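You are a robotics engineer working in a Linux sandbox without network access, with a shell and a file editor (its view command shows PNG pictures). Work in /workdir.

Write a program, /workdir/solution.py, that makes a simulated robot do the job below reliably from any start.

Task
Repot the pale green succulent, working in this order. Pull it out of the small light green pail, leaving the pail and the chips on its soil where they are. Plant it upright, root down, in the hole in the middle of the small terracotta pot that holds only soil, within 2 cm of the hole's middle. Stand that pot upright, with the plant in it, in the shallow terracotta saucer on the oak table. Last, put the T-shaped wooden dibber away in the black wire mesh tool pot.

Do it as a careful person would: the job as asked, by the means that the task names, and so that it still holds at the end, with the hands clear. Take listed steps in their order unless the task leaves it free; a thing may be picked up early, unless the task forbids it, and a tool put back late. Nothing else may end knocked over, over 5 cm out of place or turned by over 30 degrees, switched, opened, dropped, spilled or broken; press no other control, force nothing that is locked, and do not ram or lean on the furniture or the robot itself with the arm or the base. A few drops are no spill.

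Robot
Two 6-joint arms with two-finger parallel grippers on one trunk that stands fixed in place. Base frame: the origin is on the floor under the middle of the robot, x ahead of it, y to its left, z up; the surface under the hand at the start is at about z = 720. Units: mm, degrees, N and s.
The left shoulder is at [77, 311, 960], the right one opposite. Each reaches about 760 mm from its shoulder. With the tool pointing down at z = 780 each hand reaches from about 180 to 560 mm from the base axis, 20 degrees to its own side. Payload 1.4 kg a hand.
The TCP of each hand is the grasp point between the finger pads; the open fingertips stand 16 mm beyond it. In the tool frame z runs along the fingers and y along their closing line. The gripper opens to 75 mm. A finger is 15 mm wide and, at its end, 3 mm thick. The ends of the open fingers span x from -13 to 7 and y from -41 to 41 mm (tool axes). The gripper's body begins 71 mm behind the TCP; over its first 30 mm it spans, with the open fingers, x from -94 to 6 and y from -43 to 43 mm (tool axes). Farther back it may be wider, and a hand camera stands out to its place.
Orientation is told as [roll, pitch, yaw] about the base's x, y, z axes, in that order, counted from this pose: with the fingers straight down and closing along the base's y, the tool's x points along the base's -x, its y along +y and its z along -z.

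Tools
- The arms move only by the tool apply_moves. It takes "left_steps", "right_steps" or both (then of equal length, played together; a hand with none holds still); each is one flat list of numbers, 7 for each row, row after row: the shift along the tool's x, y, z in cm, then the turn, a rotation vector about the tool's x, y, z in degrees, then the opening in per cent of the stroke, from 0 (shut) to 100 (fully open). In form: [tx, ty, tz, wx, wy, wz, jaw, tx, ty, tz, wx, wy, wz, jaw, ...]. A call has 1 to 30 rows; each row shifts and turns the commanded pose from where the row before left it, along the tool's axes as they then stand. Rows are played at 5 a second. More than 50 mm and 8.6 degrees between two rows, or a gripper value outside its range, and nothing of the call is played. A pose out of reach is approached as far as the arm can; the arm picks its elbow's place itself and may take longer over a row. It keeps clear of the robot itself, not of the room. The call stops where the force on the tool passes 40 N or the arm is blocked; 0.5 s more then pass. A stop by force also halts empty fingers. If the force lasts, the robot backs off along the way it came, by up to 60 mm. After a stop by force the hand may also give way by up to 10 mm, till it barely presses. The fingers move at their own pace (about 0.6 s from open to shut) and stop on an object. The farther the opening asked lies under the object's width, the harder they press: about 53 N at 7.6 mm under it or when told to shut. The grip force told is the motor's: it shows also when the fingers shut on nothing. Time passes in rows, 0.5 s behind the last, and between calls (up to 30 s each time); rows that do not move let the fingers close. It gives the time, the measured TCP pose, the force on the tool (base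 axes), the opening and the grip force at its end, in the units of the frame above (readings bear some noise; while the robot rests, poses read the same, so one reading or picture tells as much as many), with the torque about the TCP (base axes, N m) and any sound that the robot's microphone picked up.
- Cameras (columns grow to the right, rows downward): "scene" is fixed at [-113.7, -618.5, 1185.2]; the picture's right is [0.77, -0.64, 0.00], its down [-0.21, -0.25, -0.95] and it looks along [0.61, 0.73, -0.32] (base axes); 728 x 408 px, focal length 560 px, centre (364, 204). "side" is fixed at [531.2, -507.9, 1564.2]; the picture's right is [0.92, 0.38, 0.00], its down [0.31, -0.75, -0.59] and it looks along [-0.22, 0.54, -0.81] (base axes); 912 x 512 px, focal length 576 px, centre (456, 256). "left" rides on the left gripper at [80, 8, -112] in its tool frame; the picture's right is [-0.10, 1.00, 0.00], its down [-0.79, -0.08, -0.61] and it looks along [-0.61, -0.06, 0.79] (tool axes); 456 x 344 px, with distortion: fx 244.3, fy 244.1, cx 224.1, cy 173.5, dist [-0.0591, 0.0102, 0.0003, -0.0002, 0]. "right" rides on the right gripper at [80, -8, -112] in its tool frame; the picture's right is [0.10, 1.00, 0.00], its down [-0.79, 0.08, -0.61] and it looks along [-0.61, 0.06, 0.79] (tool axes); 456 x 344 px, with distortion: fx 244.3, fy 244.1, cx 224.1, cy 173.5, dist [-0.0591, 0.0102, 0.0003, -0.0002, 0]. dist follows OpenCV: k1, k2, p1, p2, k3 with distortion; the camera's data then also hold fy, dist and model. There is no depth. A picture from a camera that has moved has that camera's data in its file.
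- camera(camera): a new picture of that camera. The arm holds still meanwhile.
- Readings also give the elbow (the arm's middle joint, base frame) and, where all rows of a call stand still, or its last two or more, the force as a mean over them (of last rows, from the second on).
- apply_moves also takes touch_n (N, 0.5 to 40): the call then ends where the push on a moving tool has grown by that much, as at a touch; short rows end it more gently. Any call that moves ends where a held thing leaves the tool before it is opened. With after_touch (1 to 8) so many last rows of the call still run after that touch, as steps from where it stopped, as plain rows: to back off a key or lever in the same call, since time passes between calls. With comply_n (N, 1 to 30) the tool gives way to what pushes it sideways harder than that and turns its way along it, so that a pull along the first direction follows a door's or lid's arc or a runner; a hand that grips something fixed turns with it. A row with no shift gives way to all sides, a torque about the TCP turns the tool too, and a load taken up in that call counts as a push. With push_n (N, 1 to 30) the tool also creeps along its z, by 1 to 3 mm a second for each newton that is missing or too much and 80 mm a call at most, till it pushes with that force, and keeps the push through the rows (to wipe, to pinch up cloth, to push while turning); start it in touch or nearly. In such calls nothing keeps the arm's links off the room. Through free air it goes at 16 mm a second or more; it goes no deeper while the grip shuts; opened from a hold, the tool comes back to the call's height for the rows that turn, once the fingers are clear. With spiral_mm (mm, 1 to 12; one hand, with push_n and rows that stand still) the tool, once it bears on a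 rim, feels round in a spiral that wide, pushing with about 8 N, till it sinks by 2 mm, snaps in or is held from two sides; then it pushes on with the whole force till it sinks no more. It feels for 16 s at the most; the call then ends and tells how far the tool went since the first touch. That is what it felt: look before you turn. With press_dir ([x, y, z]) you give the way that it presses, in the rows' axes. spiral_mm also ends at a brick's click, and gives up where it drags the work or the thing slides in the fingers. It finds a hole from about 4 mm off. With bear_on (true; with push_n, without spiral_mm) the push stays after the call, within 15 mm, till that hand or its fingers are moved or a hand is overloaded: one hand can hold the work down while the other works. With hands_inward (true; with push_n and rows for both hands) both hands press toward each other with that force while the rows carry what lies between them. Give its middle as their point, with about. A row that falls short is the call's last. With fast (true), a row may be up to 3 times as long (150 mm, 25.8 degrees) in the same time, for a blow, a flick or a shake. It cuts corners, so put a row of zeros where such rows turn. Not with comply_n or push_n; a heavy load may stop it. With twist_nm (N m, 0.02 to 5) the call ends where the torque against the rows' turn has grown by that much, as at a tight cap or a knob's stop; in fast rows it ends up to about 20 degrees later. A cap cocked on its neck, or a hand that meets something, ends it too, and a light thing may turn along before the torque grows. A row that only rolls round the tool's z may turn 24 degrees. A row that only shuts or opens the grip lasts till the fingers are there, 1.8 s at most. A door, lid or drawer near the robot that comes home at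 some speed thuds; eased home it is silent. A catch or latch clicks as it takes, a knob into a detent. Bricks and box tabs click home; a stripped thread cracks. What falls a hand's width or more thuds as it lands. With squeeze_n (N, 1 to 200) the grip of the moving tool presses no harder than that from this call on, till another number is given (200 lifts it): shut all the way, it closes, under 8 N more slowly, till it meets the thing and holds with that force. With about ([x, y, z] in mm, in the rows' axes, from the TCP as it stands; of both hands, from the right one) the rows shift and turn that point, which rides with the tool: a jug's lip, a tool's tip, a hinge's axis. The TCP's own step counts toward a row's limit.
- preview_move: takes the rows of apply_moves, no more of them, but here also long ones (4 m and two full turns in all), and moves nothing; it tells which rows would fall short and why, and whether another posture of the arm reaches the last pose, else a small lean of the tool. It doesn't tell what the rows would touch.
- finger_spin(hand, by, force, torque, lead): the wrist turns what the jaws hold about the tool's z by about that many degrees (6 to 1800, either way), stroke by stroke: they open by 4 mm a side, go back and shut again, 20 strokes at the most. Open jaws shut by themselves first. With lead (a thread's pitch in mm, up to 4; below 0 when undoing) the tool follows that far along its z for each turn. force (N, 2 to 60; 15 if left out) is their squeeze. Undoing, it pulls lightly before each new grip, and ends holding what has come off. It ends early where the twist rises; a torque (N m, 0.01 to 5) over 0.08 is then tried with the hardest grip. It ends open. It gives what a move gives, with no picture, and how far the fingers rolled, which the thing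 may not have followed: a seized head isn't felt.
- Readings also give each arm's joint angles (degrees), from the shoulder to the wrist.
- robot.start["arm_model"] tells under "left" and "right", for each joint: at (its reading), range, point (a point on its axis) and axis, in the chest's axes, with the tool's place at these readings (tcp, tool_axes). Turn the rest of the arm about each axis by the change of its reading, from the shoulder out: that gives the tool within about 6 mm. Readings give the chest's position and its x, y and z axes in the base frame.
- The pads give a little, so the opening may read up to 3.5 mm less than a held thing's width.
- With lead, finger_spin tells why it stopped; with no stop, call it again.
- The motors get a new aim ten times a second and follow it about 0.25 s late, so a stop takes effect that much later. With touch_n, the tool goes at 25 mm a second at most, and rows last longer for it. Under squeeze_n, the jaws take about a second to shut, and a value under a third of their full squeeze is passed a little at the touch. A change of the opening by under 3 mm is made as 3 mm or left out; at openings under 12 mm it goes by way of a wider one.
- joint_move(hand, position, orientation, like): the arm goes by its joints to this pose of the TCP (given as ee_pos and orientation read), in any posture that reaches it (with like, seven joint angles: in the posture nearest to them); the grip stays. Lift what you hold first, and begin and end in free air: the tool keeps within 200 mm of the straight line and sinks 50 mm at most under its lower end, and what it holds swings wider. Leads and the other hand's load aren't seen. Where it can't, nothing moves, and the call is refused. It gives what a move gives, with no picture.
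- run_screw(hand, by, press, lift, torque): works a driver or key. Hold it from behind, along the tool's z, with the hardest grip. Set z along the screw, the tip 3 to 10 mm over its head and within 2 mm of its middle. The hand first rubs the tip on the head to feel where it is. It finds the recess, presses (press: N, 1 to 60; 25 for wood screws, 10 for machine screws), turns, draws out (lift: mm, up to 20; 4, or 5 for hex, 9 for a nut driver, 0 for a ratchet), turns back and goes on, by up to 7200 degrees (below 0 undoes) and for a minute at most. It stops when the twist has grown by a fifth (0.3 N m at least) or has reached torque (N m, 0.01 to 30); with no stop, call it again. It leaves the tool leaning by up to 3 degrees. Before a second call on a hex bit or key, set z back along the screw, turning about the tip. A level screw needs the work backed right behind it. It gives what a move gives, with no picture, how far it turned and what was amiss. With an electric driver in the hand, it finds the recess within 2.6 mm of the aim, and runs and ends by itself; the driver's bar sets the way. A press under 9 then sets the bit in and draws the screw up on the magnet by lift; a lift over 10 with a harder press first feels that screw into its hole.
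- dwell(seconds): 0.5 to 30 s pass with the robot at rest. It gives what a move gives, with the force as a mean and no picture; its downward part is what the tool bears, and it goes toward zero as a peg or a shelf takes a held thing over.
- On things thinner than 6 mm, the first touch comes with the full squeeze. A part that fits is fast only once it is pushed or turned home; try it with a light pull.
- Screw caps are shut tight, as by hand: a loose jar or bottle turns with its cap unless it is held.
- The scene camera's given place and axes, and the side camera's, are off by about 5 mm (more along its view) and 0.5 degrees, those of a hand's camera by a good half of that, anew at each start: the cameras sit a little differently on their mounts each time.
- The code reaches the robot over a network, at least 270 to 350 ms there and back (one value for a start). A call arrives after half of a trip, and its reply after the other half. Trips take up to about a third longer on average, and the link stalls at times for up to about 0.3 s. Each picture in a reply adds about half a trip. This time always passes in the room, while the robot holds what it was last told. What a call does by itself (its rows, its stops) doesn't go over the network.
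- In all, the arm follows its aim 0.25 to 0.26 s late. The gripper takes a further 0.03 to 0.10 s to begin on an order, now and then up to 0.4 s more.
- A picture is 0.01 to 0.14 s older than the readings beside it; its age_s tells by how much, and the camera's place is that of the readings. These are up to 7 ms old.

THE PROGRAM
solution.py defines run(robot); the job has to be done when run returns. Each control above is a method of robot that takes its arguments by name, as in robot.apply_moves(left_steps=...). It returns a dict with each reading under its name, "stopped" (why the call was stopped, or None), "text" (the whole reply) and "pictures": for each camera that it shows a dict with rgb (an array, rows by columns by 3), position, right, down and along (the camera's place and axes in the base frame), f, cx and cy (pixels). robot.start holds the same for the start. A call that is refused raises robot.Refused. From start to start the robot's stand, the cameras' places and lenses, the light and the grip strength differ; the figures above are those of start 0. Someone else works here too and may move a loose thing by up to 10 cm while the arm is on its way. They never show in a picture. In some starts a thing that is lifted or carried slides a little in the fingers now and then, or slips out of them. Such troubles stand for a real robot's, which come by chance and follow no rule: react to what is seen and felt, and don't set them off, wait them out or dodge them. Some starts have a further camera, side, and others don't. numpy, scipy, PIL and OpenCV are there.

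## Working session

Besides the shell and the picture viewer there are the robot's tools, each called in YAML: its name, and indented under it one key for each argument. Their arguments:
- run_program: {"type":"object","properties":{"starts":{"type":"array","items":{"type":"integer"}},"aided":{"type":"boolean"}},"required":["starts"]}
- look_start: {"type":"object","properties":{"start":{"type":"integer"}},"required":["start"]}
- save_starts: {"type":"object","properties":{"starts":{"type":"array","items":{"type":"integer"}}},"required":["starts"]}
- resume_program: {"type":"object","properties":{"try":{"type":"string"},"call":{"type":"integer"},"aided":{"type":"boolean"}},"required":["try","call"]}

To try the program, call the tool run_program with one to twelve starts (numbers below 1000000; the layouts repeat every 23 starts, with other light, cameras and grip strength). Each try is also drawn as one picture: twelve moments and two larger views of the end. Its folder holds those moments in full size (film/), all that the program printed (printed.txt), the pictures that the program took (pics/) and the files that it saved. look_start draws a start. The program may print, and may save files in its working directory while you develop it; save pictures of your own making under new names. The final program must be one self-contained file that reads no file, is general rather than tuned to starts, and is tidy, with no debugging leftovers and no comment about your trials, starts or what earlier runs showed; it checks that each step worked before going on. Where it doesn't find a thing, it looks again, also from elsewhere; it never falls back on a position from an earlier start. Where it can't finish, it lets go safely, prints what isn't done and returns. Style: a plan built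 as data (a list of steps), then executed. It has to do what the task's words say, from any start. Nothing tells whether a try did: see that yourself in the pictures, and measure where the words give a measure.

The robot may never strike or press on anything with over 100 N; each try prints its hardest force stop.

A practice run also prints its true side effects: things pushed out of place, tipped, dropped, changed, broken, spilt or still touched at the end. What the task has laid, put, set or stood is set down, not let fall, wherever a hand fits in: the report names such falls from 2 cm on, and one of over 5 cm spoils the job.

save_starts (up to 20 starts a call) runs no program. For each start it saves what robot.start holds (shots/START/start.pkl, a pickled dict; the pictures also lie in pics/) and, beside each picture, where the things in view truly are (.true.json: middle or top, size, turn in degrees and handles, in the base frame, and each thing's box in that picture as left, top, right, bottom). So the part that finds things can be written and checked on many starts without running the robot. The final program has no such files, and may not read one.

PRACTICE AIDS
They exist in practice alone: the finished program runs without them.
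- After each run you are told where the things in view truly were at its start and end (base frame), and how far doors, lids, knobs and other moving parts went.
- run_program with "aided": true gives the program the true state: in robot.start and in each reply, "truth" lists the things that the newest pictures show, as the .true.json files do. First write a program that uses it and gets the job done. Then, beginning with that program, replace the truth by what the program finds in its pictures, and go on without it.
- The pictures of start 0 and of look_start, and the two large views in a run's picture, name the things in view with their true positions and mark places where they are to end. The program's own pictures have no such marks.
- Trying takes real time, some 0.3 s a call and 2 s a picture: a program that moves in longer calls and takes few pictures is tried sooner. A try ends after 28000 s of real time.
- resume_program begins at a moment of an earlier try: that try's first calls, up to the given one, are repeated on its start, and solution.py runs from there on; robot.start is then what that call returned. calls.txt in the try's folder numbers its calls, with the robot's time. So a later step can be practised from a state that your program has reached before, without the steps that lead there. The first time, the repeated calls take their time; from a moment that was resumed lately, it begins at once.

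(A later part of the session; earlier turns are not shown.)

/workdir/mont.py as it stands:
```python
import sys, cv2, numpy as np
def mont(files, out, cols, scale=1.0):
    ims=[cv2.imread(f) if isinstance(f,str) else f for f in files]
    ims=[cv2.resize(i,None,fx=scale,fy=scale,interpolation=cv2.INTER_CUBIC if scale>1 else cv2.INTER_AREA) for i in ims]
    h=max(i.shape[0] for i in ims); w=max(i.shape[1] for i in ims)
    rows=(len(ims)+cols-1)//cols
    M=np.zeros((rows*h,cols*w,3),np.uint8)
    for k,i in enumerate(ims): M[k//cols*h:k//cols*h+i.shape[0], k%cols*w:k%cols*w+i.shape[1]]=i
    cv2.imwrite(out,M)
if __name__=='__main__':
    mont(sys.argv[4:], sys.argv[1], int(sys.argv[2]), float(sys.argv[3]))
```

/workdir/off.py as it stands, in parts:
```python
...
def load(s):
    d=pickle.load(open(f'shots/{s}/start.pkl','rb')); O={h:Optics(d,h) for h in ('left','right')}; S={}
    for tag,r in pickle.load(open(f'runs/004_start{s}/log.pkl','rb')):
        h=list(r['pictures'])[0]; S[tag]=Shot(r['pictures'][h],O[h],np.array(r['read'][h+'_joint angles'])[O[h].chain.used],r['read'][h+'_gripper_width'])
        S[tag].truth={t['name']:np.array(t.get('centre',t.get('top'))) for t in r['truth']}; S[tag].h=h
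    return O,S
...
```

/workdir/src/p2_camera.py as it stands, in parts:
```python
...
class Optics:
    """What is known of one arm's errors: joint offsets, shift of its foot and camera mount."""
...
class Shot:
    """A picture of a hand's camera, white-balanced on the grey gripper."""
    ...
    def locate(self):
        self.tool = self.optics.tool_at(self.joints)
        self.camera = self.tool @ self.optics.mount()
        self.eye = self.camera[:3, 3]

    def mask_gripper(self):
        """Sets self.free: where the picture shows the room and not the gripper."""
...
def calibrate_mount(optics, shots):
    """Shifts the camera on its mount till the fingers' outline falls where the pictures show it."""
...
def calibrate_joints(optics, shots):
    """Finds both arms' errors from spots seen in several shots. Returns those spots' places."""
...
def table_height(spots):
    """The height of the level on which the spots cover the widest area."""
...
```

```bash
cd /workdir && cat src/p5*.py
```

```text
# ------------------------------------------------------------------------------ moving an arm


def eased(count):
    """Shares of a way, one for each row, that begin and end slowly."""
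    shares = np.linspace(0, 1, count + 1)[1:]
    return shares - 0.1 * np.sin(2 * np.pi * shares)


class Trouble(Exception):
    """A step did not go as planned."""


@dataclass(frozen=True)
class Load:
    """A thing to carry: the openings and the squeeze that hold it, and boxes around it."""
    name: str
    widths: tuple
    squeeze: float
    boxes: tuple


class Arm:
    """One arm, moved by true poses. Friction makes each joint trail its aim, so the aim leads."""

    PLAY = np.array([0.22, 0.7, 0.6, 0.45, 0.3, 0.35])
    ROWS_A_SECOND = 5
    JOINT_SPEED = 25.0

    def __init__(self, robot, side):
        self.robot, self.side = robot, side
        self.optics = Optics(robot.start, side)
        self.chain = self.optics.chain
        self.shoulder = self.chain.points[0]
        self.joints = self.chain.home
        self.leads = np.array([-self.PLAY, self.PLAY])
        self.jaw = STROKE
        self.aim = self.load = self.load_pose = None
        self.note(robot.start)

    @property
    def tool(self):
        return self.optics.tool_at(self.joints)

    def note(self, reply):
        axes = Rotation.from_euler("xyz", reply[f"{self.side}_orientation"], degrees=True).as_matrix()
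        self.joints = self.chain.solve(pose(reply[f"{self.side}_ee_pos"], axes @ FINGERS_DOWN), self.joints)[0]
        self.opening = reply[f"{self.side}_gripper_width"]

    # Poses

    def outward(self, position):
        return heading(bearing(position - self.shoulder))

    def facing(self, position, lean=0.0, roll=0.0):
        """A pose whose fingers lean away from the shoulder."""
        return pose(position, tool_axes(bearing(position - self.shoulder), lean, roll))

    def upright(self, position):
        """An upright frame whose x points away from the shoulder."""
        return pose(position, turn(UP * bearing(position - self.shoulder)))

    def holding(self, place):
        """The tool's pose that has the load at place."""
        return place @ inverse(self.load_pose)

    def reaches(self, target):
        near = np.array([bearing(target[:3, 3] - self.shoulder), 35, 90, 55, 90, 0])
        return self.optics.joints_for(target, near, margin=3)[1] < 0.1

    def within_reach(self, target):
        """The pose, drawn toward the shoulder as far as it has to be."""
        nearer = (moved(target, -back * self.outward(target[:3, 3])) for back in range(0, 200, 10))
        return next(filter(self.reaches, nearer), target)

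    # Moves

    def anchor(self):
        """Commands the pose that the arm is in, so that the commanded pose is known."""
        self.aim = self.chain.forward(self.joints)
        angles = Rotation.from_matrix(self.aim[:3, :3] @ FINGERS_DOWN).as_euler("xyz", degrees=True)
        self.note(self.robot.joint_move(hand=self.side, position=self.aim[:3, 3].tolist(),
                                        orientation=angles.tolist()))

    def play(self, aims, **options):
        """Sends commanded poses as rows."""
        aims = subdivided([self.aim, *aims], 45, 8)
        for first in range(0, len(aims), 30):
            batch, rows = [self.aim] + aims[first:first + 30], []
            for before, after in zip(batch, batch[1:]):
                step = inverse(before) @ after
                rows += [*step[:3, 3] / 10, *turn_of(step[:3, :3]), 100 * self.jaw / STROKE]
            reply = self.robot.apply_moves(**{f"{self.side}_steps": [float(x) for x in rows]}, **options)
            self.note(reply)
            self.aim = batch[-1]
            if reply["stopped"] or "out of reach" in reply["text"]:
                self.anchor()
                raise Trouble(f"the {self.side} arm was {reply['stopped'] or 'short of its aim'}")

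    def path(self, targets, speed):
        """The joints at each row, along straight lines through the targets, easing in and out."""
        frames = [self.tool] + subdivided([self.tool, *targets], 8, 2)
        joints, seconds = [self.joints], [0.0]
        for before, after in zip(frames, frames[1:]):
            solved, miss = self.optics.joints_for(after, joints[-1])
            if miss > 3:
                raise Trouble(f"the {self.side} arm can't reach {after[:3, 3].round()}")
            seconds.append(seconds[-1] + max(np.linalg.norm((after - before)[:3, 3]) / speed,
                                             np.abs(solved - joints[-1]).max() / self.JOINT_SPEED))
            joints.append(solved)
        times = seconds[-1] * eased(2 + int(self.ROWS_A_SECOND * seconds[-1]))
        return np.array([np.interp(times, seconds, column) for column in np.transpose(joints)]).T

    def lead(self):
        return self.chain.solve(self.aim, self.joints)[0] - self.joints

    def move(self, *targets, speed=120):
        """Moves through the targets, and learns from where the joints come to rest."""
        lead, last = self.lead(), self.joints
        rising, travel, aims = np.zeros(6, int), np.zeros(6), []
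        for joints in self.path(targets, speed):
            moving = np.abs(joints - last) > 0.06
            now_rising = np.where(moving, joints > last, rising)
            travel = travel * (now_rising == rising) + moving * np.abs(joints - last)
            rising, last = now_rising, np.where(moving, joints, last)
            lead = np.where(moving, self.leads[rising, range(6)], lead)
            aims.append(self.chain.forward(joints + lead))
        self.play(aims + aims[-1:])
        self.leads[rising, range(6)] += 0.3 * np.clip(self.lead() - lead, -0.5, 0.5) * (travel > 1)

    def shift(self, shift, speed):
        self.move(moved(self.tool, shift), speed=speed)

    def nudge(self, shift):
        """Shifts the commanded pose gently, leaving the leads as they are."""
        self.play([moved(self.aim, share * shift) for share in eased(2 + int(np.linalg.norm(shift) / 2.5))])

    def glide(self, target, way, tolerance):
        """Comes to a pose along a way; the second half makes up for the error of the first."""
        for _ in range(4):
            self.move(moved(target, -way / 2), speed=15)
            self.nudge((target - self.tool)[:3, 3])
            if np.linalg.norm((target - self.tool)[:3, 3]) < tolerance:
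                return
            self.move(moved(target, -way), speed=30)
        raise Trouble(f"the {self.side} hand doesn't get to its place")

    def lower(self, most):
        """Goes on downward till something bears the hand or its load. Returns whether something did."""
        start = self.tool[2, 3]
        for depth in np.arange(4, most + 4, 4):
            self.nudge(-4 * UP)
            if self.tool[2, 3] > start - depth + 5:
                return True
        return False

    def relax(self):
        """Takes the leads back, so that the arm neither presses nor creeps on."""
        lead, rest = self.lead(), self.leads.mean(0)
        self.play([self.chain.forward(self.joints + lead + share * (rest - lead)) for share in (0.4, 0.8, 1)])

    # The hand

    def set_jaw(self, opening, squeeze=200):
        self.jaw = float(np.clip(opening, 0, STROKE))
        self.play([self.aim] * (2 if squeeze == 200 else 6), squeeze_n=squeeze)

    def grip(self, load, place):
        """Shuts the fingers on a thing whose own frame is at place."""
        self.relax()
        with contextlib.suppress(Trouble):  # fingers that glance off a leaf count as a stop
            self.set_jaw(0, load.squeeze)
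        self.play([self.aim] * 2)
        self.load, self.load_pose = load, inverse(self.tool) @ place
        self.check_grip()

    def check_grip(self):
        least, most = self.load.widths
        if not least < self.opening < most:
            raise Trouble(f"the {self.load.name} isn't held right")

    def release(self, opening):
        self.relax()
        self.set_jaw(opening)
        self.load = None

    def shoot(self):
        """A picture from the hand's camera, taken once the arm is at rest."""
        for _ in range(3):
            picture = self.robot.camera(camera=self.side)["pictures"][self.side]
            shot = Shot(picture, self.optics, self.joints, self.opening)
            if np.linalg.norm((shot.tool - self.tool)[:3, 3]) < 2:
                break
            self.play([self.aim])
        for box in self.load.boxes if self.load else ():
            shot.mask_held(carry(self.load_pose, list(itertools.product(*box))))
        return shot
```

```bash
cd /workdir && cat src/p6*.py; cat mk.sh dev_tail.py dv.sh off.py v18.py
```

```text
# ------------------------------------------------------------------------------ the job

# Places to look from: position of the tool, lean, roll and opening.
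LOOKOUTS = {
    "right": [((330, -200, 1000), 10, 0, 0), ((330, -60, 1000), 15, 0, 0), ((400, -200, 980), 0, 0, 0),
              ((400, -100, 960), 0, -40, 75), ((400, -130, 960), 20, 40, 75), ((390, -150, 940), -10, -60, 75)],
    "left": [((330, 330, 1000), 10, 0, 0), ((340, 150, 1000), 10, 0, 0), ((340, 0, 1000), 10, 0, 0),
             ((380, 0, 930), 0, 30, 75), ((360, 40, 940), 15, -10, 75), ((420, 170, 950), 10, -45, 75)]}
PARKING = {"right": (280, -330, 1000), "left": (280, 330, 1000)}

# Heights over the table.
CRUISE = 190.0
ROOT_IN_PAIL, ROOT_IN_POT, POT_SOIL, SAUCER_FLOOR = 28.0, 35.0, 56.0, 8.0
BETWEEN_LEAVES = 59.0

LEAN = 15.0

# Each load's frame lies at its lower end: the root's tip, the pot's foot, the dibber's point.
HELD_PLANT = Load("succulent", (19, 25), 10, (((-24, 24), (-26, 26), (30, 45)), ((-5, 5), (-5, 5), (0, 30))))
HELD_POT = Load("pot", (64, 74), 60, (((-30, 30), (-34, 34), (0, 70)),))
HELD_DIBBER = Load("dibber", (5, 14), 60, (((-DIBBER_LENGTH, 0), (-8, 8), (-6, 6)),))


class Job:
    """The arms, what is known of the table, and the steps of the work."""

    def __init__(self, robot):
        self.left, self.right = Arm(robot, "left"), Arm(robot, "right")
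        self.table = None
        self.places = {}

    # Looking and travelling

    def survey(self):
        """Calibrates both arms, and finds the table's height and the things on it."""
        shots = []
        for arm in (self.right, self.left):
            arm.anchor()
            for position, lean, roll, arm.jaw in LOOKOUTS[arm.side]:
                arm.move(arm.facing(np.array(position, float), lean, roll))
                shots.append(arm.shoot())
            calibrate_mount(arm.optics, [shot for shot in shots if shot.optics is arm.optics])
            if arm is self.right:
                arm.move(arm.facing(np.array(PARKING[arm.side], float)))
        for shot in shots:
            shot.locate()
            shot.mask_gripper()
        self.table = table_height(calibrate_joints([self.right.optics, self.left.optics], shots))
        for thing, arm in ((PAIL, self.left), (POT, self.left), (SAUCER, self.right),
                           (MESH_POT, self.right), (DIBBER, self.right)):
            sightings = (self.spot(shot, thing) for shot in reversed(shots) if shot.optics is arm.optics)
            self.places[thing] = next((place for place in sightings if place is not None), None)

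    def spot(self, shot, thing):
        return thing.find(shot, self.table)

    def travel(self, arm, target, cruise=CRUISE):
        """Goes to a pose, over the tops of all things unless it is close by."""
        ends = [arm.tool, target] if np.linalg.norm((target - arm.tool)[:2, 3]) > 20 else []
        high = [moved(end, max(self.table + cruise - end[2, 3], 0) * UP) for end in ends]
        arm.move(*map(arm.within_reach, high), target, speed=120 if ends else 50)

    def search(self, arm, thing):
        """Looks for a thing around where it last was, then from all lookouts."""
        spots = [np.array(position, float) for position, *_ in LOOKOUTS[arm.side]]
        if self.places.get(thing) is not None:
            last = self.places[thing][:3, 3]
            spots[:0] = carry(arm.upright(last), [(-back, side, CRUISE + 20)
                                                  for back, side in ((50, 0), (70, 80), (70, -80), (150, 0))])
        for position in spots:
            self.travel(arm, arm.within_reach(arm.facing(position, 10)))
            place = self.spot(arm.shoot(), thing)
            if place is not None:
                return place
        raise Trouble(f"the {thing.name} is nowhere to be seen")

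    def home_in(self, arm, thing, hover, cruise=CRUISE):
        """Takes the hand to hover(place) till the thing is seen to be at that place.

        Returns the place as measured from there, and the shot."""
        for _ in range(6):
            if self.places.get(thing) is None:
                self.places[thing] = self.search(arm, thing)
            self.travel(arm, hover(self.places[thing]), cruise)
            shot = arm.shoot()
            place = self.spot(shot, thing)
            if place is None:
                self.places[thing] = self.search(arm, thing)
                continue
            self.places[thing] = place
            if np.linalg.norm((hover(place) - arm.tool)[:2, 3]) < 10:
                return place, shot
        raise Trouble(f"the {thing.name} can't be made out from close by")

    def park(self, arm):
        self.travel(arm, arm.facing(np.array(PARKING[arm.side], float)))

    # The succulent

    def pull_plant(self):
        arm = self.left
        pail, shot = self.home_in(arm, PAIL, lambda place: arm.within_reach(
            arm.facing(place[:3, 3] + 140 * UP - 10 * arm.outward(place[:3, 3]), 7, 30)))
        rosette = find_rosette(shot, pail[:3, 3], LEAF_HEIGHT)
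        if rosette is None:
            raise Trouble("the succulent isn't to be seen in the pail")

        def grasp(place):
            tips = pose([0, 0, BETWEEN_LEAVES], tool_axes(0, 25))
            return place @ rosette @ tips @ pose([-FINGER_FRONT, 0, -FINGERTIP])

        arm.jaw, way = 46, -26 * UP
        pail, shot = self.home_in(arm, PAIL, lambda place: moved(grasp(place), -way))
        pail = pose(fit_vessel(shot, PAIL, pail[:3, 3])[0] - 1.2 * UP)
        arm.glide(grasp(pail), way, 2.4)
        arm.grip(HELD_PLANT, pail @ rosette @ pose([-1.5, -1.5, ROOT_IN_PAIL + 1]))
        arm.shift(40 * UP, speed=20)
        arm.check_grip()
        arm.shoot()

    def plant(self):
        arm = self.left

        def root_over(place, height):
            return arm.holding(arm.upright(place[:3, 3] + height * UP))

        for aside in [np.zeros(3)] * 2 + [3 * heading(angle) for angle in range(0, 360, 60)]:
            shots = []
            for height in (POT_SOIL + 28, POT_SOIL + 16):
                pot, shot = self.home_in(arm, POT, lambda place: root_over(place, height))
                shots.append(shot)
                arm.check_grip()
            offset = sight_root(shots, arm.load_pose)
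            if offset is not None:
                arm.load_pose = arm.load_pose @ pose(offset)
            arm.glide(root_over(moved(pot, aside), POT_SOIL + 2), -14 * UP, 1.6)
            arm.lower(36)
            arm.check_grip()
            height = (arm.tool @ arm.load_pose)[2, 3] - self.table
            if height < (POT_SOIL + ROOT_IN_POT) / 2:
                break
            arm.load_pose = arm.load_pose @ pose((POT_SOIL - height) * UP)
            arm.shift(12 * UP, speed=25)
        else:
            raise Trouble("the root doesn't find the hole")
        arm.release(40)
        arm.shift(24 * UP, speed=25)
        arm.jaw = STROKE
        self.places[PLANTED_POT] = pot
        pot, shot = self.home_in(arm, PLANTED_POT, lambda place: arm.within_reach(arm.facing(place[:3, 3] + 140 * UP, 7)))
        find_rosette(shot, pot[:3, 3], LEAF_HEIGHT + ROOT_IN_POT - ROOT_IN_PAIL)
        self.park(arm)

    # The pot

    def take_pot(self):
        arm = self.right

        def grasp(place, back=0.0, up=0.0):
            return arm.upright(place[:3, 3]) @ pose([-3 - back, 0, 60 + up], tool_axes(0, LEAN))

        arm.jaw = STROKE
        self.home_in(arm, PLANTED_POT, lambda place: grasp(place, 34, 45))
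        pot, _ = self.home_in(arm, PLANTED_POT, lambda place: grasp(place, 34))
        arm.glide(grasp(pot), 34 * arm.outward(pot[:3, 3]), 3.0)
        self.spot(arm.shoot(), PLANTED_POT)
        arm.grip(HELD_POT, arm.upright(pot[:3, 3]))
        arm.shift((SAUCER.height + 22) * UP, speed=50)
        arm.check_grip()
        arm.shoot()

    def stand_pot(self):
        arm = self.right

        def foot_over(place, height):
            return arm.holding(arm.upright(place[:3, 3] + height * UP))

        saucer, _ = self.home_in(arm, SAUCER, lambda place: foot_over(place, SAUCER.height + 18), cruise=0)
        arm.check_grip()
        arm.move(foot_over(saucer, SAUCER_FLOOR + 8), speed=30)
        if not arm.lower(24):
            raise Trouble("the saucer doesn't bear the pot")
        arm.shoot()
        arm.release(STROKE)
        arm.shift(12 * UP - 32 * arm.outward(saucer[:3, 3]), speed=30)
        arm.shift(50 * UP, speed=80)
        self.spot(arm.shoot(), PLANTED_POT)

    # The dibber

    def take_dibber(self):
        arm = self.right

        def grasp(place):
            return place @ pose([30, 0, -HANDLE_RADIUS], tool_axes(180, -20)) @ pose([4, 0, -FINGERTIP])

        arm.jaw = STROKE
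        dibber, _ = self.home_in(arm, DIBBER, lambda place: moved(grasp(place), 65 * UP))
        arm.set_jaw(26)
        arm.glide(moved(grasp(dibber), 5 * UP), -30 * UP, 3.0)
        arm.lower(12)
        arm.shoot()
        arm.grip(HELD_DIBBER, dibber @ pose([DIBBER_LENGTH, 0, -1]))
        arm.shift(40 * UP, speed=60)
        arm.check_grip()
        arm.shoot()

    def stow_dibber(self):
        arm = self.right

        def tip_at(place, height):
            return arm.holding(arm.upright(place[:3, 3]) @ pose([-18, 0, height], turn(UP * 180) @ turn([0, 68, 0])))

        mesh, _ = self.home_in(arm, MESH_POT, lambda place: arm.within_reach(
            arm.facing(place[:3, 3] + 180 * UP - 35 * arm.outward(place[:3, 3]), 10)))
        arm.check_grip()
        arm.move(moved(arm.tool, 30 * UP), tip_at(mesh, MESH_POT.height + 25))
        arm.shoot()
        arm.move(tip_at(mesh, 50), speed=60)
        arm.shoot()
        arm.move(tip_at(mesh, 6), speed=40)
        arm.shoot()
        arm.release(26)
        arm.move(arm.tool @ pose([0, 0, -50]), speed=80)
        arm.shoot()
        self.travel(arm, arm.within_reach(arm.facing(mesh[:3, 3] + 200 * UP - 35 * arm.outward(mesh[:3, 3]), 10)))
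        self.spot(arm.shoot(), MESH_POT)
        self.park(arm)


PLAN = [
    ("look over the table", Job.survey),
    ("pull the succulent out of the pail", Job.pull_plant),
    ("plant it in the small pot", Job.plant),
    ("take the pot", Job.take_pot),
    ("stand it in the saucer", Job.stand_pot),
    ("take the dibber", Job.take_dibber),
    ("put it into the mesh pot", Job.stow_dibber),
]


def run(robot):
    job = Job(robot)
    for index, (_, step) in enumerate(PLAN):
        try:
            step(job)
        except (Trouble, robot.Refused) as trouble:
            print(f"Stopped: {trouble}. Not done: " + "; ".join(text for text, _ in PLAN[index:]))
            return
#!/bin/sh
cd /workdir; if [ "$1" = final ]; then cat src/p*.py > solution.py; else cat src/p*.py dev_tail.py $1 > solution.py; fi; python -c "import ast;ast.parse(open('solution.py').read())"


# ---- dev logging (not part of the final program)
import pickle, traceback, inspect
np.set_printoptions(precision=1,suppress=True,linewidth=200)
LOG=[]; _f=open('dev.txt','w')
def say(*a): print(*a,file=_f,flush=True)
SHORT={'pale green succulent':'plant','small terracotta pot':'pot','plant saucer':'sau','wooden dibber':'dib','wire mesh tool pot':'mesh','green pail':'pail'}
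class Spy:
    def __init__(s,r): s.r=r; s.start=r.start; s.Refused=r.Refused; s.n=0; s.seen={}; s.job=None
    def __getattr__(s,name):
        f=getattr(s.r,name)
        def g(**k):
            r=f(**k); s.n+=1
            al=[x for x in inspect.stack(0) if isinstance(x.frame.f_locals.get('self'),(Job,Arm))]; st=[x for x in al if isinstance(x.frame.f_locals['self'],Job)]
            tag=':'.join(x.function for x in al[::-1][:len(st)+1])
            if st: s.job=st[0].frame.f_locals['self']
            ch=[]
            for t in (r.get('truth') or []) if r.get('pictures') else []:
                if t['name'] in SHORT:
                    v=(*[int(round(c)) for c in t['centre']],t['tilt'],t['yaw'])
                    if s.seen.get(t['name'])!=v: s.seen[t['name']]=v; ch.append(SHORT[t['name']]+str(v).replace(' ',''))
            h=k.get('camera') or k.get('hand') or ('left' if 'left_steps' in k else 'right')
            line='%d %s %s %s'%(s.n,tag,name[:5],h[0])
            if 'clock' in r and h+'_ee_pos' in r and s.job:
                a=getattr(s.job,h); a.note(r)
                line+=' t%.0f %s w%.1f f%s'%(r['clock'],a.tool[:3,3],a.opening,np.round(r[h+'_contact_force']).astype(int))
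            if r.get('stopped'): line+=' STOP '+r['stopped']
            if r.get('sound'): line+=' SOUND '+str(r['sound'])
            say(line,*ch)
            LOG.append((s.n,tag,name,k,{a:b for a,b in r.items() if a!='text' or r.get('stopped') or 'sound' in b or 'heard' in b})); return r
        return g
_spot=Job.spot
def _s(self,shot,thing):
    p=_spot(self,shot,thing); say('   spot',thing.name,None if p is None else p[:3,3]); return p
Job.spot=_s
_sr=sight_root
def sight_root(shots,lp):
    o=_sr(shots,lp); say('   root',o); return o
_gl=Arm.glide
def _g(self,target,way,tol):
    say('   glide to',target[:3,3]); _gl(self,target,way,tol)
Arm.glide=_g
_fr=find_rosette
def find_rosette(*a):
    o=_fr(*a); say('   rosette',None if o is None else (o[:2,3],round(bearing(o[:,0])))); return o
_ti=Trouble.__init__
def _t(self,*a): _ti(self,*a); say('   TROUBLE',*a)
Trouble.__init__=_t
_run=run
def run(robot):
    robot=Spy(robot)
    try: _run(robot)
    finally: pickle.dump((LOG,robot.start),open('log.pkl','wb'))
#!/bin/sh
# dv.sh RUN from to : compact dev log
awk -v a=$2 -v b=$3 '/^[0-9]/{n=$1} n>=a&&n<=b' /workdir/runs/$1/dev.txt | sed -e 's/:home_in/:h/; s/:travel/:t/; s/ apply / /; s/ camer / C /; s/\[ */[/g; s/  */ /g; s/small terracotta //' | cut -c1-170
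# offline harness
import pickle, glob, time, sys
for f in sorted(glob.glob('/workdir/src/p*.py')): exec(compile(open(f).read(),f,'exec'))
np.set_printoptions(precision=1,suppress=True,linewidth=220,formatter={'float':'{:5.1f}'.format})
from mont import mont
def load(s):
    d=pickle.load(open(f'shots/{s}/start.pkl','rb')); O={h:Optics(d,h) for h in ('left','right')}; S={}
    for tag,r in pickle.load(open(f'runs/004_start{s}/log.pkl','rb')):
        h=list(r['pictures'])[0]; S[tag]=Shot(r['pictures'][h],O[h],np.array(r['read'][h+'_joint angles'])[O[h].chain.used],r['read'][h+'_gripper_width'])
        S[tag].truth={t['name']:np.array(t.get('centre',t.get('top'))) for t in r['truth']}; S[tag].h=h
    return O,S
def show(shot,s=1): return cv2.resize(np.ascontiguousarray(np.clip(shot.rgb,0,255).astype(np.uint8)[...,::-1]),None,fx=s,fy=s,interpolation=cv2.INTER_CUBIC)
def dots(im,uv,s,col=(0,255,255),r=1):
    for u in uv: cv2.circle(im,tuple(np.round(((u+.5)*s-.5)*8).astype(int).tolist()),8*r,col,-1,cv2.LINE_AA,3)
def replay(run,cal=12):
    LOG,st=pickle.load(open(f'runs/{run}/log.pkl','rb')); O={h:Optics(st,h) for h in ('right','left')}; S={}; last=st
    for n,tag,name,k,r in LOG:
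        if 'clock' in r and 'left_ee_pos' in r: last=r
        if name=='camera':
            h=k['camera']; x=Shot(r['pictures'][h],O[h],np.array(last[h+'_joint angles'])[O[h].chain.used],last[h+'_gripper_width']); x.h=h; x.tag=tag; x.n=n
            x.T={t['name']:t for t in r.get('truth',[])}; x.truth={t['name']:np.array(t.get('centre',t.get('top'))) for t in r.get('truth',[])}; S[n]=x
    use=list(S.values())[:cal]
    for h in O: calibrate_mount(O[h],[x for x in use if x.h==h])
    for x in S.values(): x.locate(); x.mask_gripper()
    P=calibrate_joints(list(O.values()),use)
    for x in S.values(): x.locate()
    return O,S,np.median(P[np.abs(P[:,2]-720)<6,2])
def crop(x,T,mm,size=500,gamma=.75):
    c=x.project(np.array(T,float)); w=mm*244/np.linalg.norm(T-x.eye); k=size/(2*w); M=np.array([[k,0,size/2-k*c[0]],[0,k,size/2-k*c[1]]])
    im=cv2.warpAffine(show(x),M,(size,size),flags=cv2.INTER_CUBIC)
    return (255*(im/255.)**gamma).astype(np.uint8),(lambda P:x.project(np.array(P,float).reshape(-1,3))*k+M[:,2])
from off import *
run=sys.argv[1]; import os
f='tmp/%s.pkl'%run
if not os.path.exists(f): pickle.dump(replay(run),open(f,'wb'))
O,S,t=pickle.load(open(f,'rb')); out=[]
for n in map(int,sys.argv[2:]):
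    im=show(S[n]); cv2.putText(im,'%d %s'%(n,S[n].tag),(5,15),0,.5,(0,255,255)); out.append(im)
mont(out,'tmp/m1.png',3 if len(out)<10 else 4)
```

```bash
cd /workdir && cat > t30.py <<'E'
from off import *
import collections
def spots_of(run):
    LOG,st=pickle.load(open(f'runs/{run}/log.pkl','rb')); O={h:Optics(st,h) for h in ('right','left')}; S=[]; last=st
    for n,tag,name,k,r in LOG:
        if 'clock' in r and 'left_ee_pos' in r: last=r
        if name=='camera' and 'survey' in tag:
            h=k['camera']; x=Shot(r['pictures'][h],O[h],np.array(last[h+'_joint angles'])[O[h].chain.used],last[h+'_gripper_width']); x.h=h; S.append(x)
    for h in O: calibrate_mount(O[h],[x for x in S if x.h==h])
    for x in S: x.locate(); x.mask_gripper()
    return calibrate_joints(list(O.values()),S),O,S
if __name__=='__main__':
  for run in sys.argv[1:]:
    P,O,S=spots_of(run); pickle.dump(P,open('tmp/spots_%s.pkl'%run,'wb'))
    print(run,len(S),len(P),table_height(P),[o.errors for o in O.values()])
    for z in range(400,900,10):
        m=np.abs(P[:,2]-z)<6
        if m.sum()>15: print('  ',z,m.sum(),len(np.unique(P[m,:2]//30,axis=0)),P[m].mean(0),P[m].std(0))
E
python t30.py 030_start1 030_start0; ls runs | tail -40
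```

```text
030_start1 12 785 788.6930148115553 [array([  0.3,   0.3,  -0.1,  -1.9,   0.7,  -1.0,   0.3,   0.8,   0.3,  -0.3,  -0.2,  -0.4]), array([  0.6,   0.3,   0.6,   4.7,   0.9,   2.9,  -0.3,  -0.8,  -0.3,  -0.2,  -0.2,  -0.1])]
   710 40 20 [480.2 -186.9 712.9] [ 97.0 137.2   2.8]
   720 129 28 [442.8 -205.7 720.2] [ 72.6 111.2   3.5]
   730 63 16 [463.9 -173.8 727.6] [107.7 119.1   2.8]
   760 22 14 [541.4  34.5 761.0] [156.8 166.1   3.5]
   770 173 18 [395.8  -9.1 772.5] [ 71.1  78.9   2.8]
   780 183 23 [401.7  -6.5 777.9] [ 68.9  77.1   3.1]
   790 88 27 [507.6  30.4 789.9] [ 56.6  84.6   3.4]
   800 82 25 [512.1  77.7 800.3] [ 81.1  80.9   3.7]
   810 72 21 [509.9  76.4 808.7] [ 87.9  46.0   3.0]
   820 20 11 [514.2 159.2 819.2] [106.3 197.5   2.8]
030_start0 12 832 721.2376955115622 [array([  0.2,   0.3,   0.4,   0.8,   0.1,   0.2,   0.7,   1.5,   0.2,  -0.2,   0.0,  -0.3]), array([  0.8,   0.7,   0.5,   3.0,   1.9,   3.0,  -0.7,  -1.5,  -0.2,  -0.1,  -0.3,  -0.3])]
   710 69 28 [477.1 -188.6 713.5] [ 48.3 100.4   2.2]
   720 241 53 [461.4 -173.1 720.4] [ 59.2 110.4   3.3]
   730 128 33 [469.1 -137.9 728.4] [ 54.9 100.7   3.1]
   740 25 15 [484.2 -152.7 737.9] [ 87.4 105.0   3.2]
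   760 17 13 [564.5  52.4 761.3] [163.5 157.4   3.3]
   770 101 15 [458.8  46.2 771.8] [ 92.7  81.5   2.8]
   780 151 20 [440.9  30.1 779.2] [ 77.5  70.5   3.1]
   790 64 21 [501.6  64.2 789.0] [ 84.2  85.3   3.5]
   800 49 26 [543.2  95.4 800.0] [ 98.9  65.9   3.2]
   810 36 15 [500.6 110.2 810.3] [ 46.3  49.4   3.3]
   820 19 8 [506.7 107.3 818.7] [ 44.6  28.2   3.1]
009_start5
010_start11
010_start2
010_start5
010_start8
011_start5
011_start8
012_start5
013_start0
013_start1
013_start3
014_start0
014_start3
015_start0
015_start3
016_start0
016_start3
017_start0
017_start1
018_start0
018_start1
018_start2
018_start3
019_start0
019_start1
020_start0
021_start0
022_start0
023_start0
024_start0
025_start1
026_start1
027_start1
028_start0
029_start0
029_start1
029_start2
029_start3
030_start0
030_start1
```

```bash
cd /workdir && ls -t e*.py | head; cat $(ls -t e*.py | head -1); echo ------; grep -l pickle.load e*.py; ./dv.sh 030_start0 24 200
```

```text
e18.py
exp6.py
exp5.py
exp4.py
exp3.py
exp_head.py
exp2.py
exp1.py

def trials(self):
    arm=self.left; robot=arm.robot
    rng=np.random.default_rng(int(abs(robot.start['left_ee_pos'][0]*1000+robot.start['right_ee_pos'][2]*77)))
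    def tr(n):
        for l in LOG[::-1]:
            for t in l[4].get('truth') or []:
                if t['name']==n and l[4].get('pictures'): return np.array([*t['centre'],t['tilt'],t['yaw']])
    for i in range(8):
        fwd,h,daz,lean=rng.uniform(-1,9),rng.uniform(58,65),rng.uniform(-8,8),(25,18)[i%2]
        arm.jaw=46
        pail, shot = self.home_in(arm, PAIL, lambda place: arm.within_reach(arm.facing(place[:3, 3] + 140 * UP - 10 * arm.outward(place[:3, 3]), 7, 30)))
        ros=find_rosette(shot,pail[:3,3],63); az=bearing(ros[:,0])
        if not 0<az<50: say('RES az',az); return
        stem=ros@pose(axes=turn(UP*daz))
        def grasp(place): return place @ stem @ pose([fwd, 0, h], tool_axes(0, lean)) @ pose([-FINGER_FRONT, 0, -FINGERTIP])
        way=10*heading(az+daz)-26*UP
        pail, shot = self.home_in(arm, PAIL, lambda place: moved(grasp(place), -way))
        pail = pose(fit_vessel(shot, PAIL, pail[:3, 3])[0] - 1.2 * UP)
        p0,q0=tr('pale green succulent'),tr('green pail')
        rel=lambda: carry(inverse(pail@stem)@arm.tool,[FINGER_FRONT,0,FINGERTIP])
        arm.move(grasp(pail),speed=15); a=rel()
        try:
            arm.relax(); b=rel()
            arm.set_jaw(0,10)
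        except Trouble as t: say('RES stop')
        try:
            c=rel(); w=arm.opening; G=arm.tool
            arm.shift(14*UP,speed=20); arm.shoot(); p1=tr('pale green succulent'); w1=arm.opening
            say('RES az%.0f%+.0f l%d'%(az,daz,lean),'err',a-[fwd,0,h],'AT',b,'close',c-b,'w %.1f %.1f'%(w,w1),'dp',(p1-p0).astype(int),'pail',(tr('green pail')-q0)[:2].astype(int))
            arm.move(moved(G,1*UP),speed=15); arm.relax()
        except Trouble as t: say('RES fail',az,fwd,h,a,t)
        arm.set_jaw(46); arm.shift(25*UP,speed=40)
PLAN[1:]=[('trials',trials)]
------
24 survey:move l t47 [359.2 39.5 938.3] w74.9 f[6 -5 2]
25 survey:shoot C l
26 survey:move l t50 [419.5 170.4 947.9] w74.9 f[-4 1 -2]
27 survey:shoot C l
 spot green pail [543.4 203.4 721.2]
 spot pot None
 spot pot [396. -1.6 721.2]
 spot saucer [333.8 -160.3 721.2]
 spot mesh pot [565.3 -198.7 721.2]
 spot dibber [475.2 -190. 728.2]
28 pull_plant:h:t:move l t60 [530.5 205.5 854.1] w74.9 f[3 0 1]
29 pull_plant:h:shoot C l
 spot green pail [546.1 199.8 721.2]
 rosette (array([-4.1, 0.6]), 26)
30 pull_plant:h:t:move l t63 [541.2 200.1 821.6] w46.0 f[4 0 -2]
31 pull_plant:h:shoot C l
 spot green pail [544.9 196.6 721.2]
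 glide to [540.4 197. 796.4]
32 pull_plant:_g l t66 [540.2 197. 808.3] w46.0 f[0 0 3]
33 pull_plant:_g l t68 [540.3 196.9 796.7] w46.0 f[1 0 2]
34 pull_plant:grip l t70 [540.1 197.4 797.2] w46.0 f[-4 1 1]
35 pull_plant:grip l t73 [542.1 197.7 798.2] w22.0 f[0 0 1]
36 pull_plant:grip l t74 [542.1 197.8 798.3] w22.0 f[2 0 2]
37 pull_plant:shift l t78 [543.1 197.9 837.9] w22.0 f[1 0 -2]
38 pull_plant:shoot C l pail(550,198,752,0,-90.0) plant(545,198,812,0,-82.0)
39 plant:h:t:move l t84 [398.2 -2.5 852.2] w22.0 f[0 1 2]
40 plant:h:shoot C l plant(399,-2,825,1,-150.0)
 spot pot [395.2 -1.7 721.2]
41 plant:h:t:move l t86 [397.7 -2.2 841.7] w22.0 f[1 0 2]
42 plant:h:shoot C l plant(399,-2,815,1,-150.0)
 spot pot [395.6 -1.8 721.2]
 root [-2. 2. 0.]
 glide to [399. -5.5 828.5]
43 plant:_g l t89 [396.5 -3.7 831.9] w22.0 f[-1 2 1]
44 plant:_g l t90 [396.6 -3.7 826.6] w22.0 f[-2 3 2]
45 plant:_g l t92 [400.2 -4.8 843.6] w22.0 f[-1 0 -2]
46 plant:_g l t94 [397.1 -5.2 834.1] w22.0 f[0 -1 2]
47 plant:_g l t96 [398.9 -5.6 828.1] w22.0 f[-1 0 1]
48 plant:lower l t97 [398.9 -6. 823.8] w22.0 f[0 -1 2]
49 plant:lower l t99 [398.4 -5.8 819.2] w22.0 f[1 -1 1]
50 plant:lower l t100 [397.9 -5.6 815. ] w22.0 f[-1 1 1]
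51 plant:lower l t102 [398.8 -5.4 811.6] w22.0 f[-2 2 2]
52 plant:lower l t104 [398.7 -5.1 807.2] w22.0 f[0 0 2]
53 plant:lower l t105 [398.4 -5.3 806. ] w22.0 f[0 0 4]
54 plant:lower l t106 [398.7 -5.5 805.7] w22.0 f[-1 1 6]
55 plant:release l t108 [398.8 -5.5 806.6] w22.0 f[2 0 0]
56 plant:release l t109 [399.1 -5.6 806.5] w40.3 f[1 -1 1]
57 plant:shift l t112 [399.7 -5.8 830.8] w40.3 f[0 0 -2]
58 plant:h:t:move l t114 [395.5 -0.8 861.4] w74.9 f[-4 4 -1]
59 plant:h:shoot C l plant(400,-5,780,0,-150.0)
 spot planted pot [396.7 -0.7 721.2]
 rosette (array([0.3, -1.2]), -33)
60 plant:park:t:move l t120 [279.2 331.6 1000.8] w74.9 f[0 -1 -2]
61 take_pot:h:t:move r t125 [368.3 -25.4 827.1] w74.9 f[-1 -1 3]
62 take_pot:h:shoot C r
 spot planted pot [397.7 2.2 721.2]
63 take_pot:h:t:move r t128 [368.6 -22.8 780.3] w74.9 f[-1 -1 2]
64 take_pot:h:shoot C r
 spot planted pot [397.8 2.5 721.2]
 glide to [395.5 0.5 781.2]
65 take_pot:_g r t132 [381.3 -11.6 781. ] w74.9 f[-3 -4 1]
66 take_pot:_g r t134 [396.1 1. 782.1] w74.9 f[-4 -4 1]
67 take_pot:shoot C r plant(401,-4,780,0,-148.0) pot(401,0,753,0,-88.0)
 spot planted pot [399.6 3. 721.2]
68 take_pot:grip r t136 [397.2 1.6 783.3] w74.9 f[1 1 0]
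69 take_pot:grip r t139 [398.1 0.7 783.2] w70.3 f[3 2 1]
70 take_pot:grip r t140 [398.1 0.7 783.2] w70.3 f[3 2 1]
71 take_pot:shift r t142 [392.8 -3.2 822.5] w70.3 f[0 0 -4]
72 take_pot:shoot C r plant(395,-8,818,2,-147.0) pot(394,-4,791,2,-87.0)
73 stand_pot:h:t:move r t146 [330.3 -164.5 827. ] w70.3 f[2 2 -4]
74 stand_pot:h:shoot C r plant(331,-168,824,1,-161.0) pot(331,-164,797,1,-102.0)
 spot saucer [338.2 -158.9 721.2]
75 stand_pot:move r t149 [333.2 -163. 794.9] w70.3 f[-3 0 0]
76 stand_pot:lower r t150 [334. -163. 791.3] w70.3 f[0 1 -1]
77 stand_pot:lower r t152 [334.1 -162.9 790.5] w70.3 f[3 1 3]
78 stand_pot:lower r t154 [334.1 -163.1 790.2] w70.3 f[0 1 7]
79 stand_pot:shoot C r plant(335,-166,788,1,-162.0) pot(335,-162,761,1,-102.0)
80 stand_pot:release r t156 [334.2 -163.3 790.6] w70.3 f[0 2 -1]
81 stand_pot:release r t157 [335. -162.7 790.7] w74.9 f[1 2 0]
82 stand_pot:shift r t159 [307.5 -176.2 804.6] w74.9 f[2 2 -2]
83 stand_pot:shift r t162 [307.5 -175.7 856. ] w74.9 f[0 -1 -2]
84 stand_pot:shoot C r plant(335,-166,788,0,-162.0) pot(335,-162,761,0,-102.0)
 spot planted pot [340.2 -156.4 721.2]
85 take_dibber:h:t:move r t169 [475.4 -161.1 880.9] w74.9 f[-6 0 1]
86 take_dibber:h:t:move r t171 [476.5 -162.5 805.2] w74.9 f[0 0 2]
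87 take_dibber:h:shoot C r
 spot dibber [479.3 -188.8 728.2]
88 take_dibber:set_jaw r t174 [476.5 -162.7 804.7] w26.2 f[0 1 3]
 glide to [478.8 -160.5 742.6]
89 take_dibber:_g r t178 [481.8 -160.6 759.9] w26.2 f[-3 -1 1]
90 take_dibber:_g r t181 [483. -160.1 745.2] w26.2 f[0 0 2]
91 take_dibber:_g r t183 [480.2 -159.8 772.6] w26.2 f[1 0 -2]
92 take_dibber:_g r t185 [478.7 -161.6 757.7] w26.2 f[-1 0 2]
93 take_dibber:_g r t188 [477.5 -161.1 741.4] w26.2 f[-2 0 2]
94 take_dibber:lower r t189 [476.7 -161. 737.4] w26.2 f[-2 -2 3]
95 take_dibber:lower r t191 [477. -161. 736.5] w26.2 f[-1 -1 2]
96 take_dibber:lower r t192 [476.8 -160.6 736.1] w26.2 f[-4 -2 5]
97 take_dibber:shoot C r dib(490,-77,726,1,-89.0)
98 take_dibber:grip r t194 [476.8 -160.6 736.8] w26.2 f[-1 0 1]
99 take_dibber:grip r t197 [477.3 -161. 737. ] w0.0 f[-2 0 1]
100 take_dibber:grip r t198 [477.3 -161. 737. ] w0.0 f[-2 0 0]
 TROUBLE the dibber isn't held right
```

View /workdir/start0/pics/000_side.png

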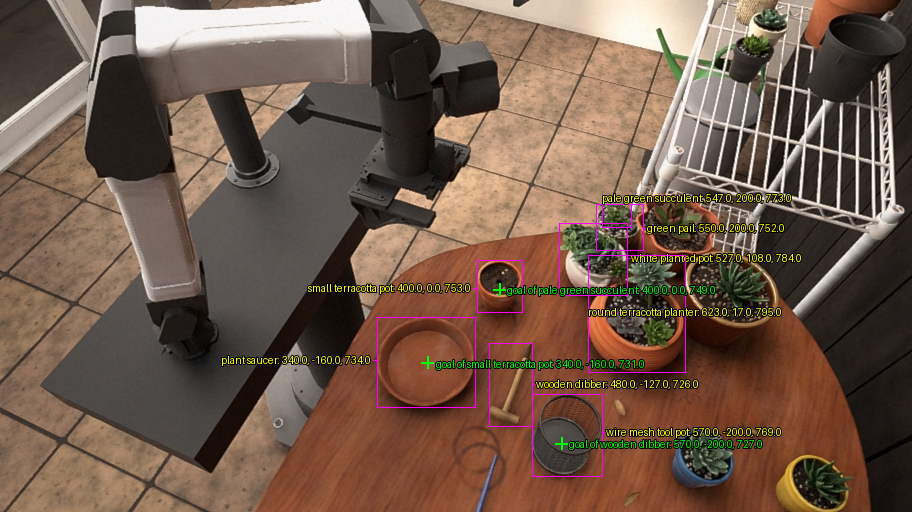

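```bash
cd /workdir && python - <<'E'
import json,glob
seen={}
for f in glob.glob('shots/0/pics/*.true.json'):
    d=json.load(open(f))
    for t in (d if isinstance(d,list) else d.get('things',d)):
        seen[t['name']]={k:v for k,v in t.items() if k not in('name','box')}
for k,v in seen.items(): print(k,v)
import pickle
d=pickle.load(open('shots/0/start.pkl','rb')); m=d['arm_model']['right']
for k in m: print(k,m[k])
E
ls runs/030_start0 runs/030_start0/film | head -30
```

```text
green pail {'centre': [550.0, 200.0, 752.0], 'size': [76.0, 76.0, 64.0], 'yaw': -90.0, 'tilt': 0, 'foot_top_z': [720.0, 784.0]}
pale green succulent {'centre': [547.0, 200.0, 773.0], 'size': [50.0, 50.0, 49.0], 'yaw': -90.0, 'tilt': 0, 'foot_top_z': [748.0, 797.0]}
planting hole in the small terracotta pot {'top': [400.0, 0.0, 749.0], 'size': [10.0, 10.0], 'yaw': -90.0}
small terracotta pot {'centre': [400.0, 0.0, 753.0], 'size': [72.0, 72.0, 66.0], 'yaw': -90.0, 'tilt': 0, 'foot_top_z': [720.0, 786.0]}
plant saucer {'centre': [340.0, -160.0, 734.0], 'size': [150.0, 150.0, 28.0], 'yaw': -90.0, 'tilt': 0, 'foot_top_z': [720.0, 748.0]}
wooden dibber {'centre': [480.0, -127.0, 726.0], 'size': [139.0, 44.0, 14.0], 'yaw': -90.0, 'tilt': 1, 'foot_top_z': [717.0, 734.0]}
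wire mesh tool pot {'centre': [570.0, -200.0, 769.0], 'size': [80.0, 80.0, 98.0], 'yaw': -90.0, 'tilt': 0, 'foot_top_z': [720.0, 818.0]}
white planted pot {'centre': [527.0, 108.0, 784.0], 'size': [115.0, 121.0, 128.0], 'yaw': -90.0, 'tilt': 0, 'foot_top_z': [720.0, 848.0]}
round terracotta planter {'centre': [623.0, 17.0, 795.0], 'size': [157.0, 147.0, 150.0], 'yaw': -90.0, 'tilt': 0, 'foot_top_z': [720.0, 870.0]}
at [41.28, 11.42, 0.0, 85.19, 83.11, 90.12, 41.21]
range [[-148.0, 173.0], [-88.0, 118.0], [0.0, 0.0], [2.0, 175.0], [-88.0, 88.0], [2.0, 178.0], [-118.0, 118.0]]
point [[60.0, -300.0, -40.9], [75.0, -286.8, 0.0], [75.0, -286.8, 0.0], [114.3, -252.3, 258.8], [302.4, -87.2, 290.2], [332.4, -60.9, 216.4], [302.8, -86.9, 180.9]]
axis [[0.0, 0.0, 1.0], [-0.6597, 0.7515, 0.0], [0.0, 0.0, 0.0], [-0.6597, 0.7515, 0.0], [-0.6597, 0.7515, 0.0], [-0.7515, -0.6597, -0.0049], [0.0051, 0.0016, -1.0]]
slides [False, False, False, False, False, False, False]
tcp [259.5, -86.8, 49.7]
tool_axes [[-1.0, -0.0012, -0.0051], [-0.0012, 1.0, 0.0016], [0.0051, 0.0016, -1.0]]
runs/030_start0:
calls.txt
dev.txt
film
film.png
log.pkl
pics
printed.txt
solution.py

runs/030_start0/film:
00_0s.png
01_19s.png
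02_30s.png
03_50s.png
04_66s.png
05_84s.png
06_96s.png
07_115s.png
08_134s.png
09_159s.png
10_178s.png
11_198s.png
```

```bash
cd /workdir
cat > t31.py <<'E'
from off import *
out=[]
for run in ('030_start0','030_start1'):
    P=pickle.load(open('tmp/spots_%s.pkl'%run,'rb')); im=np.full((500,400,3),255,np.uint8)
    from scipy.spatial import cKDTree
    n=np.array([len(x) for x in cKDTree(P).query_ball_point(P,20)])
    uv=lambda p:(int((p[0]-200)*.66),int((350-p[1])*.66))
    d=(0,0) if run[-1]=='0' else (-50,-50)
    for c,r in (((400,0),36),((340,-160),75),((570,-200),40),((623,17),76),((527,108),59),((550,200),38)): cv2.circle(im,uv(np.add(c,d)),int(r*.66),(0,0,0),1)
    for p,k in zip(P,n):
        h=p[2]-720
        if h<25: continue
        col=(0,160,0) if h<70 else (255,0,0) if h<110 else (0,0,255) if h<160 else (255,0,255)
        cv2.circle(im,uv(p),2,col,-1 if k>2 else 1)
    out.append(im)
cv2.imwrite('tmp/m1.png',np.hstack(out))
E
python t31.py
```

```text
(no output)
```

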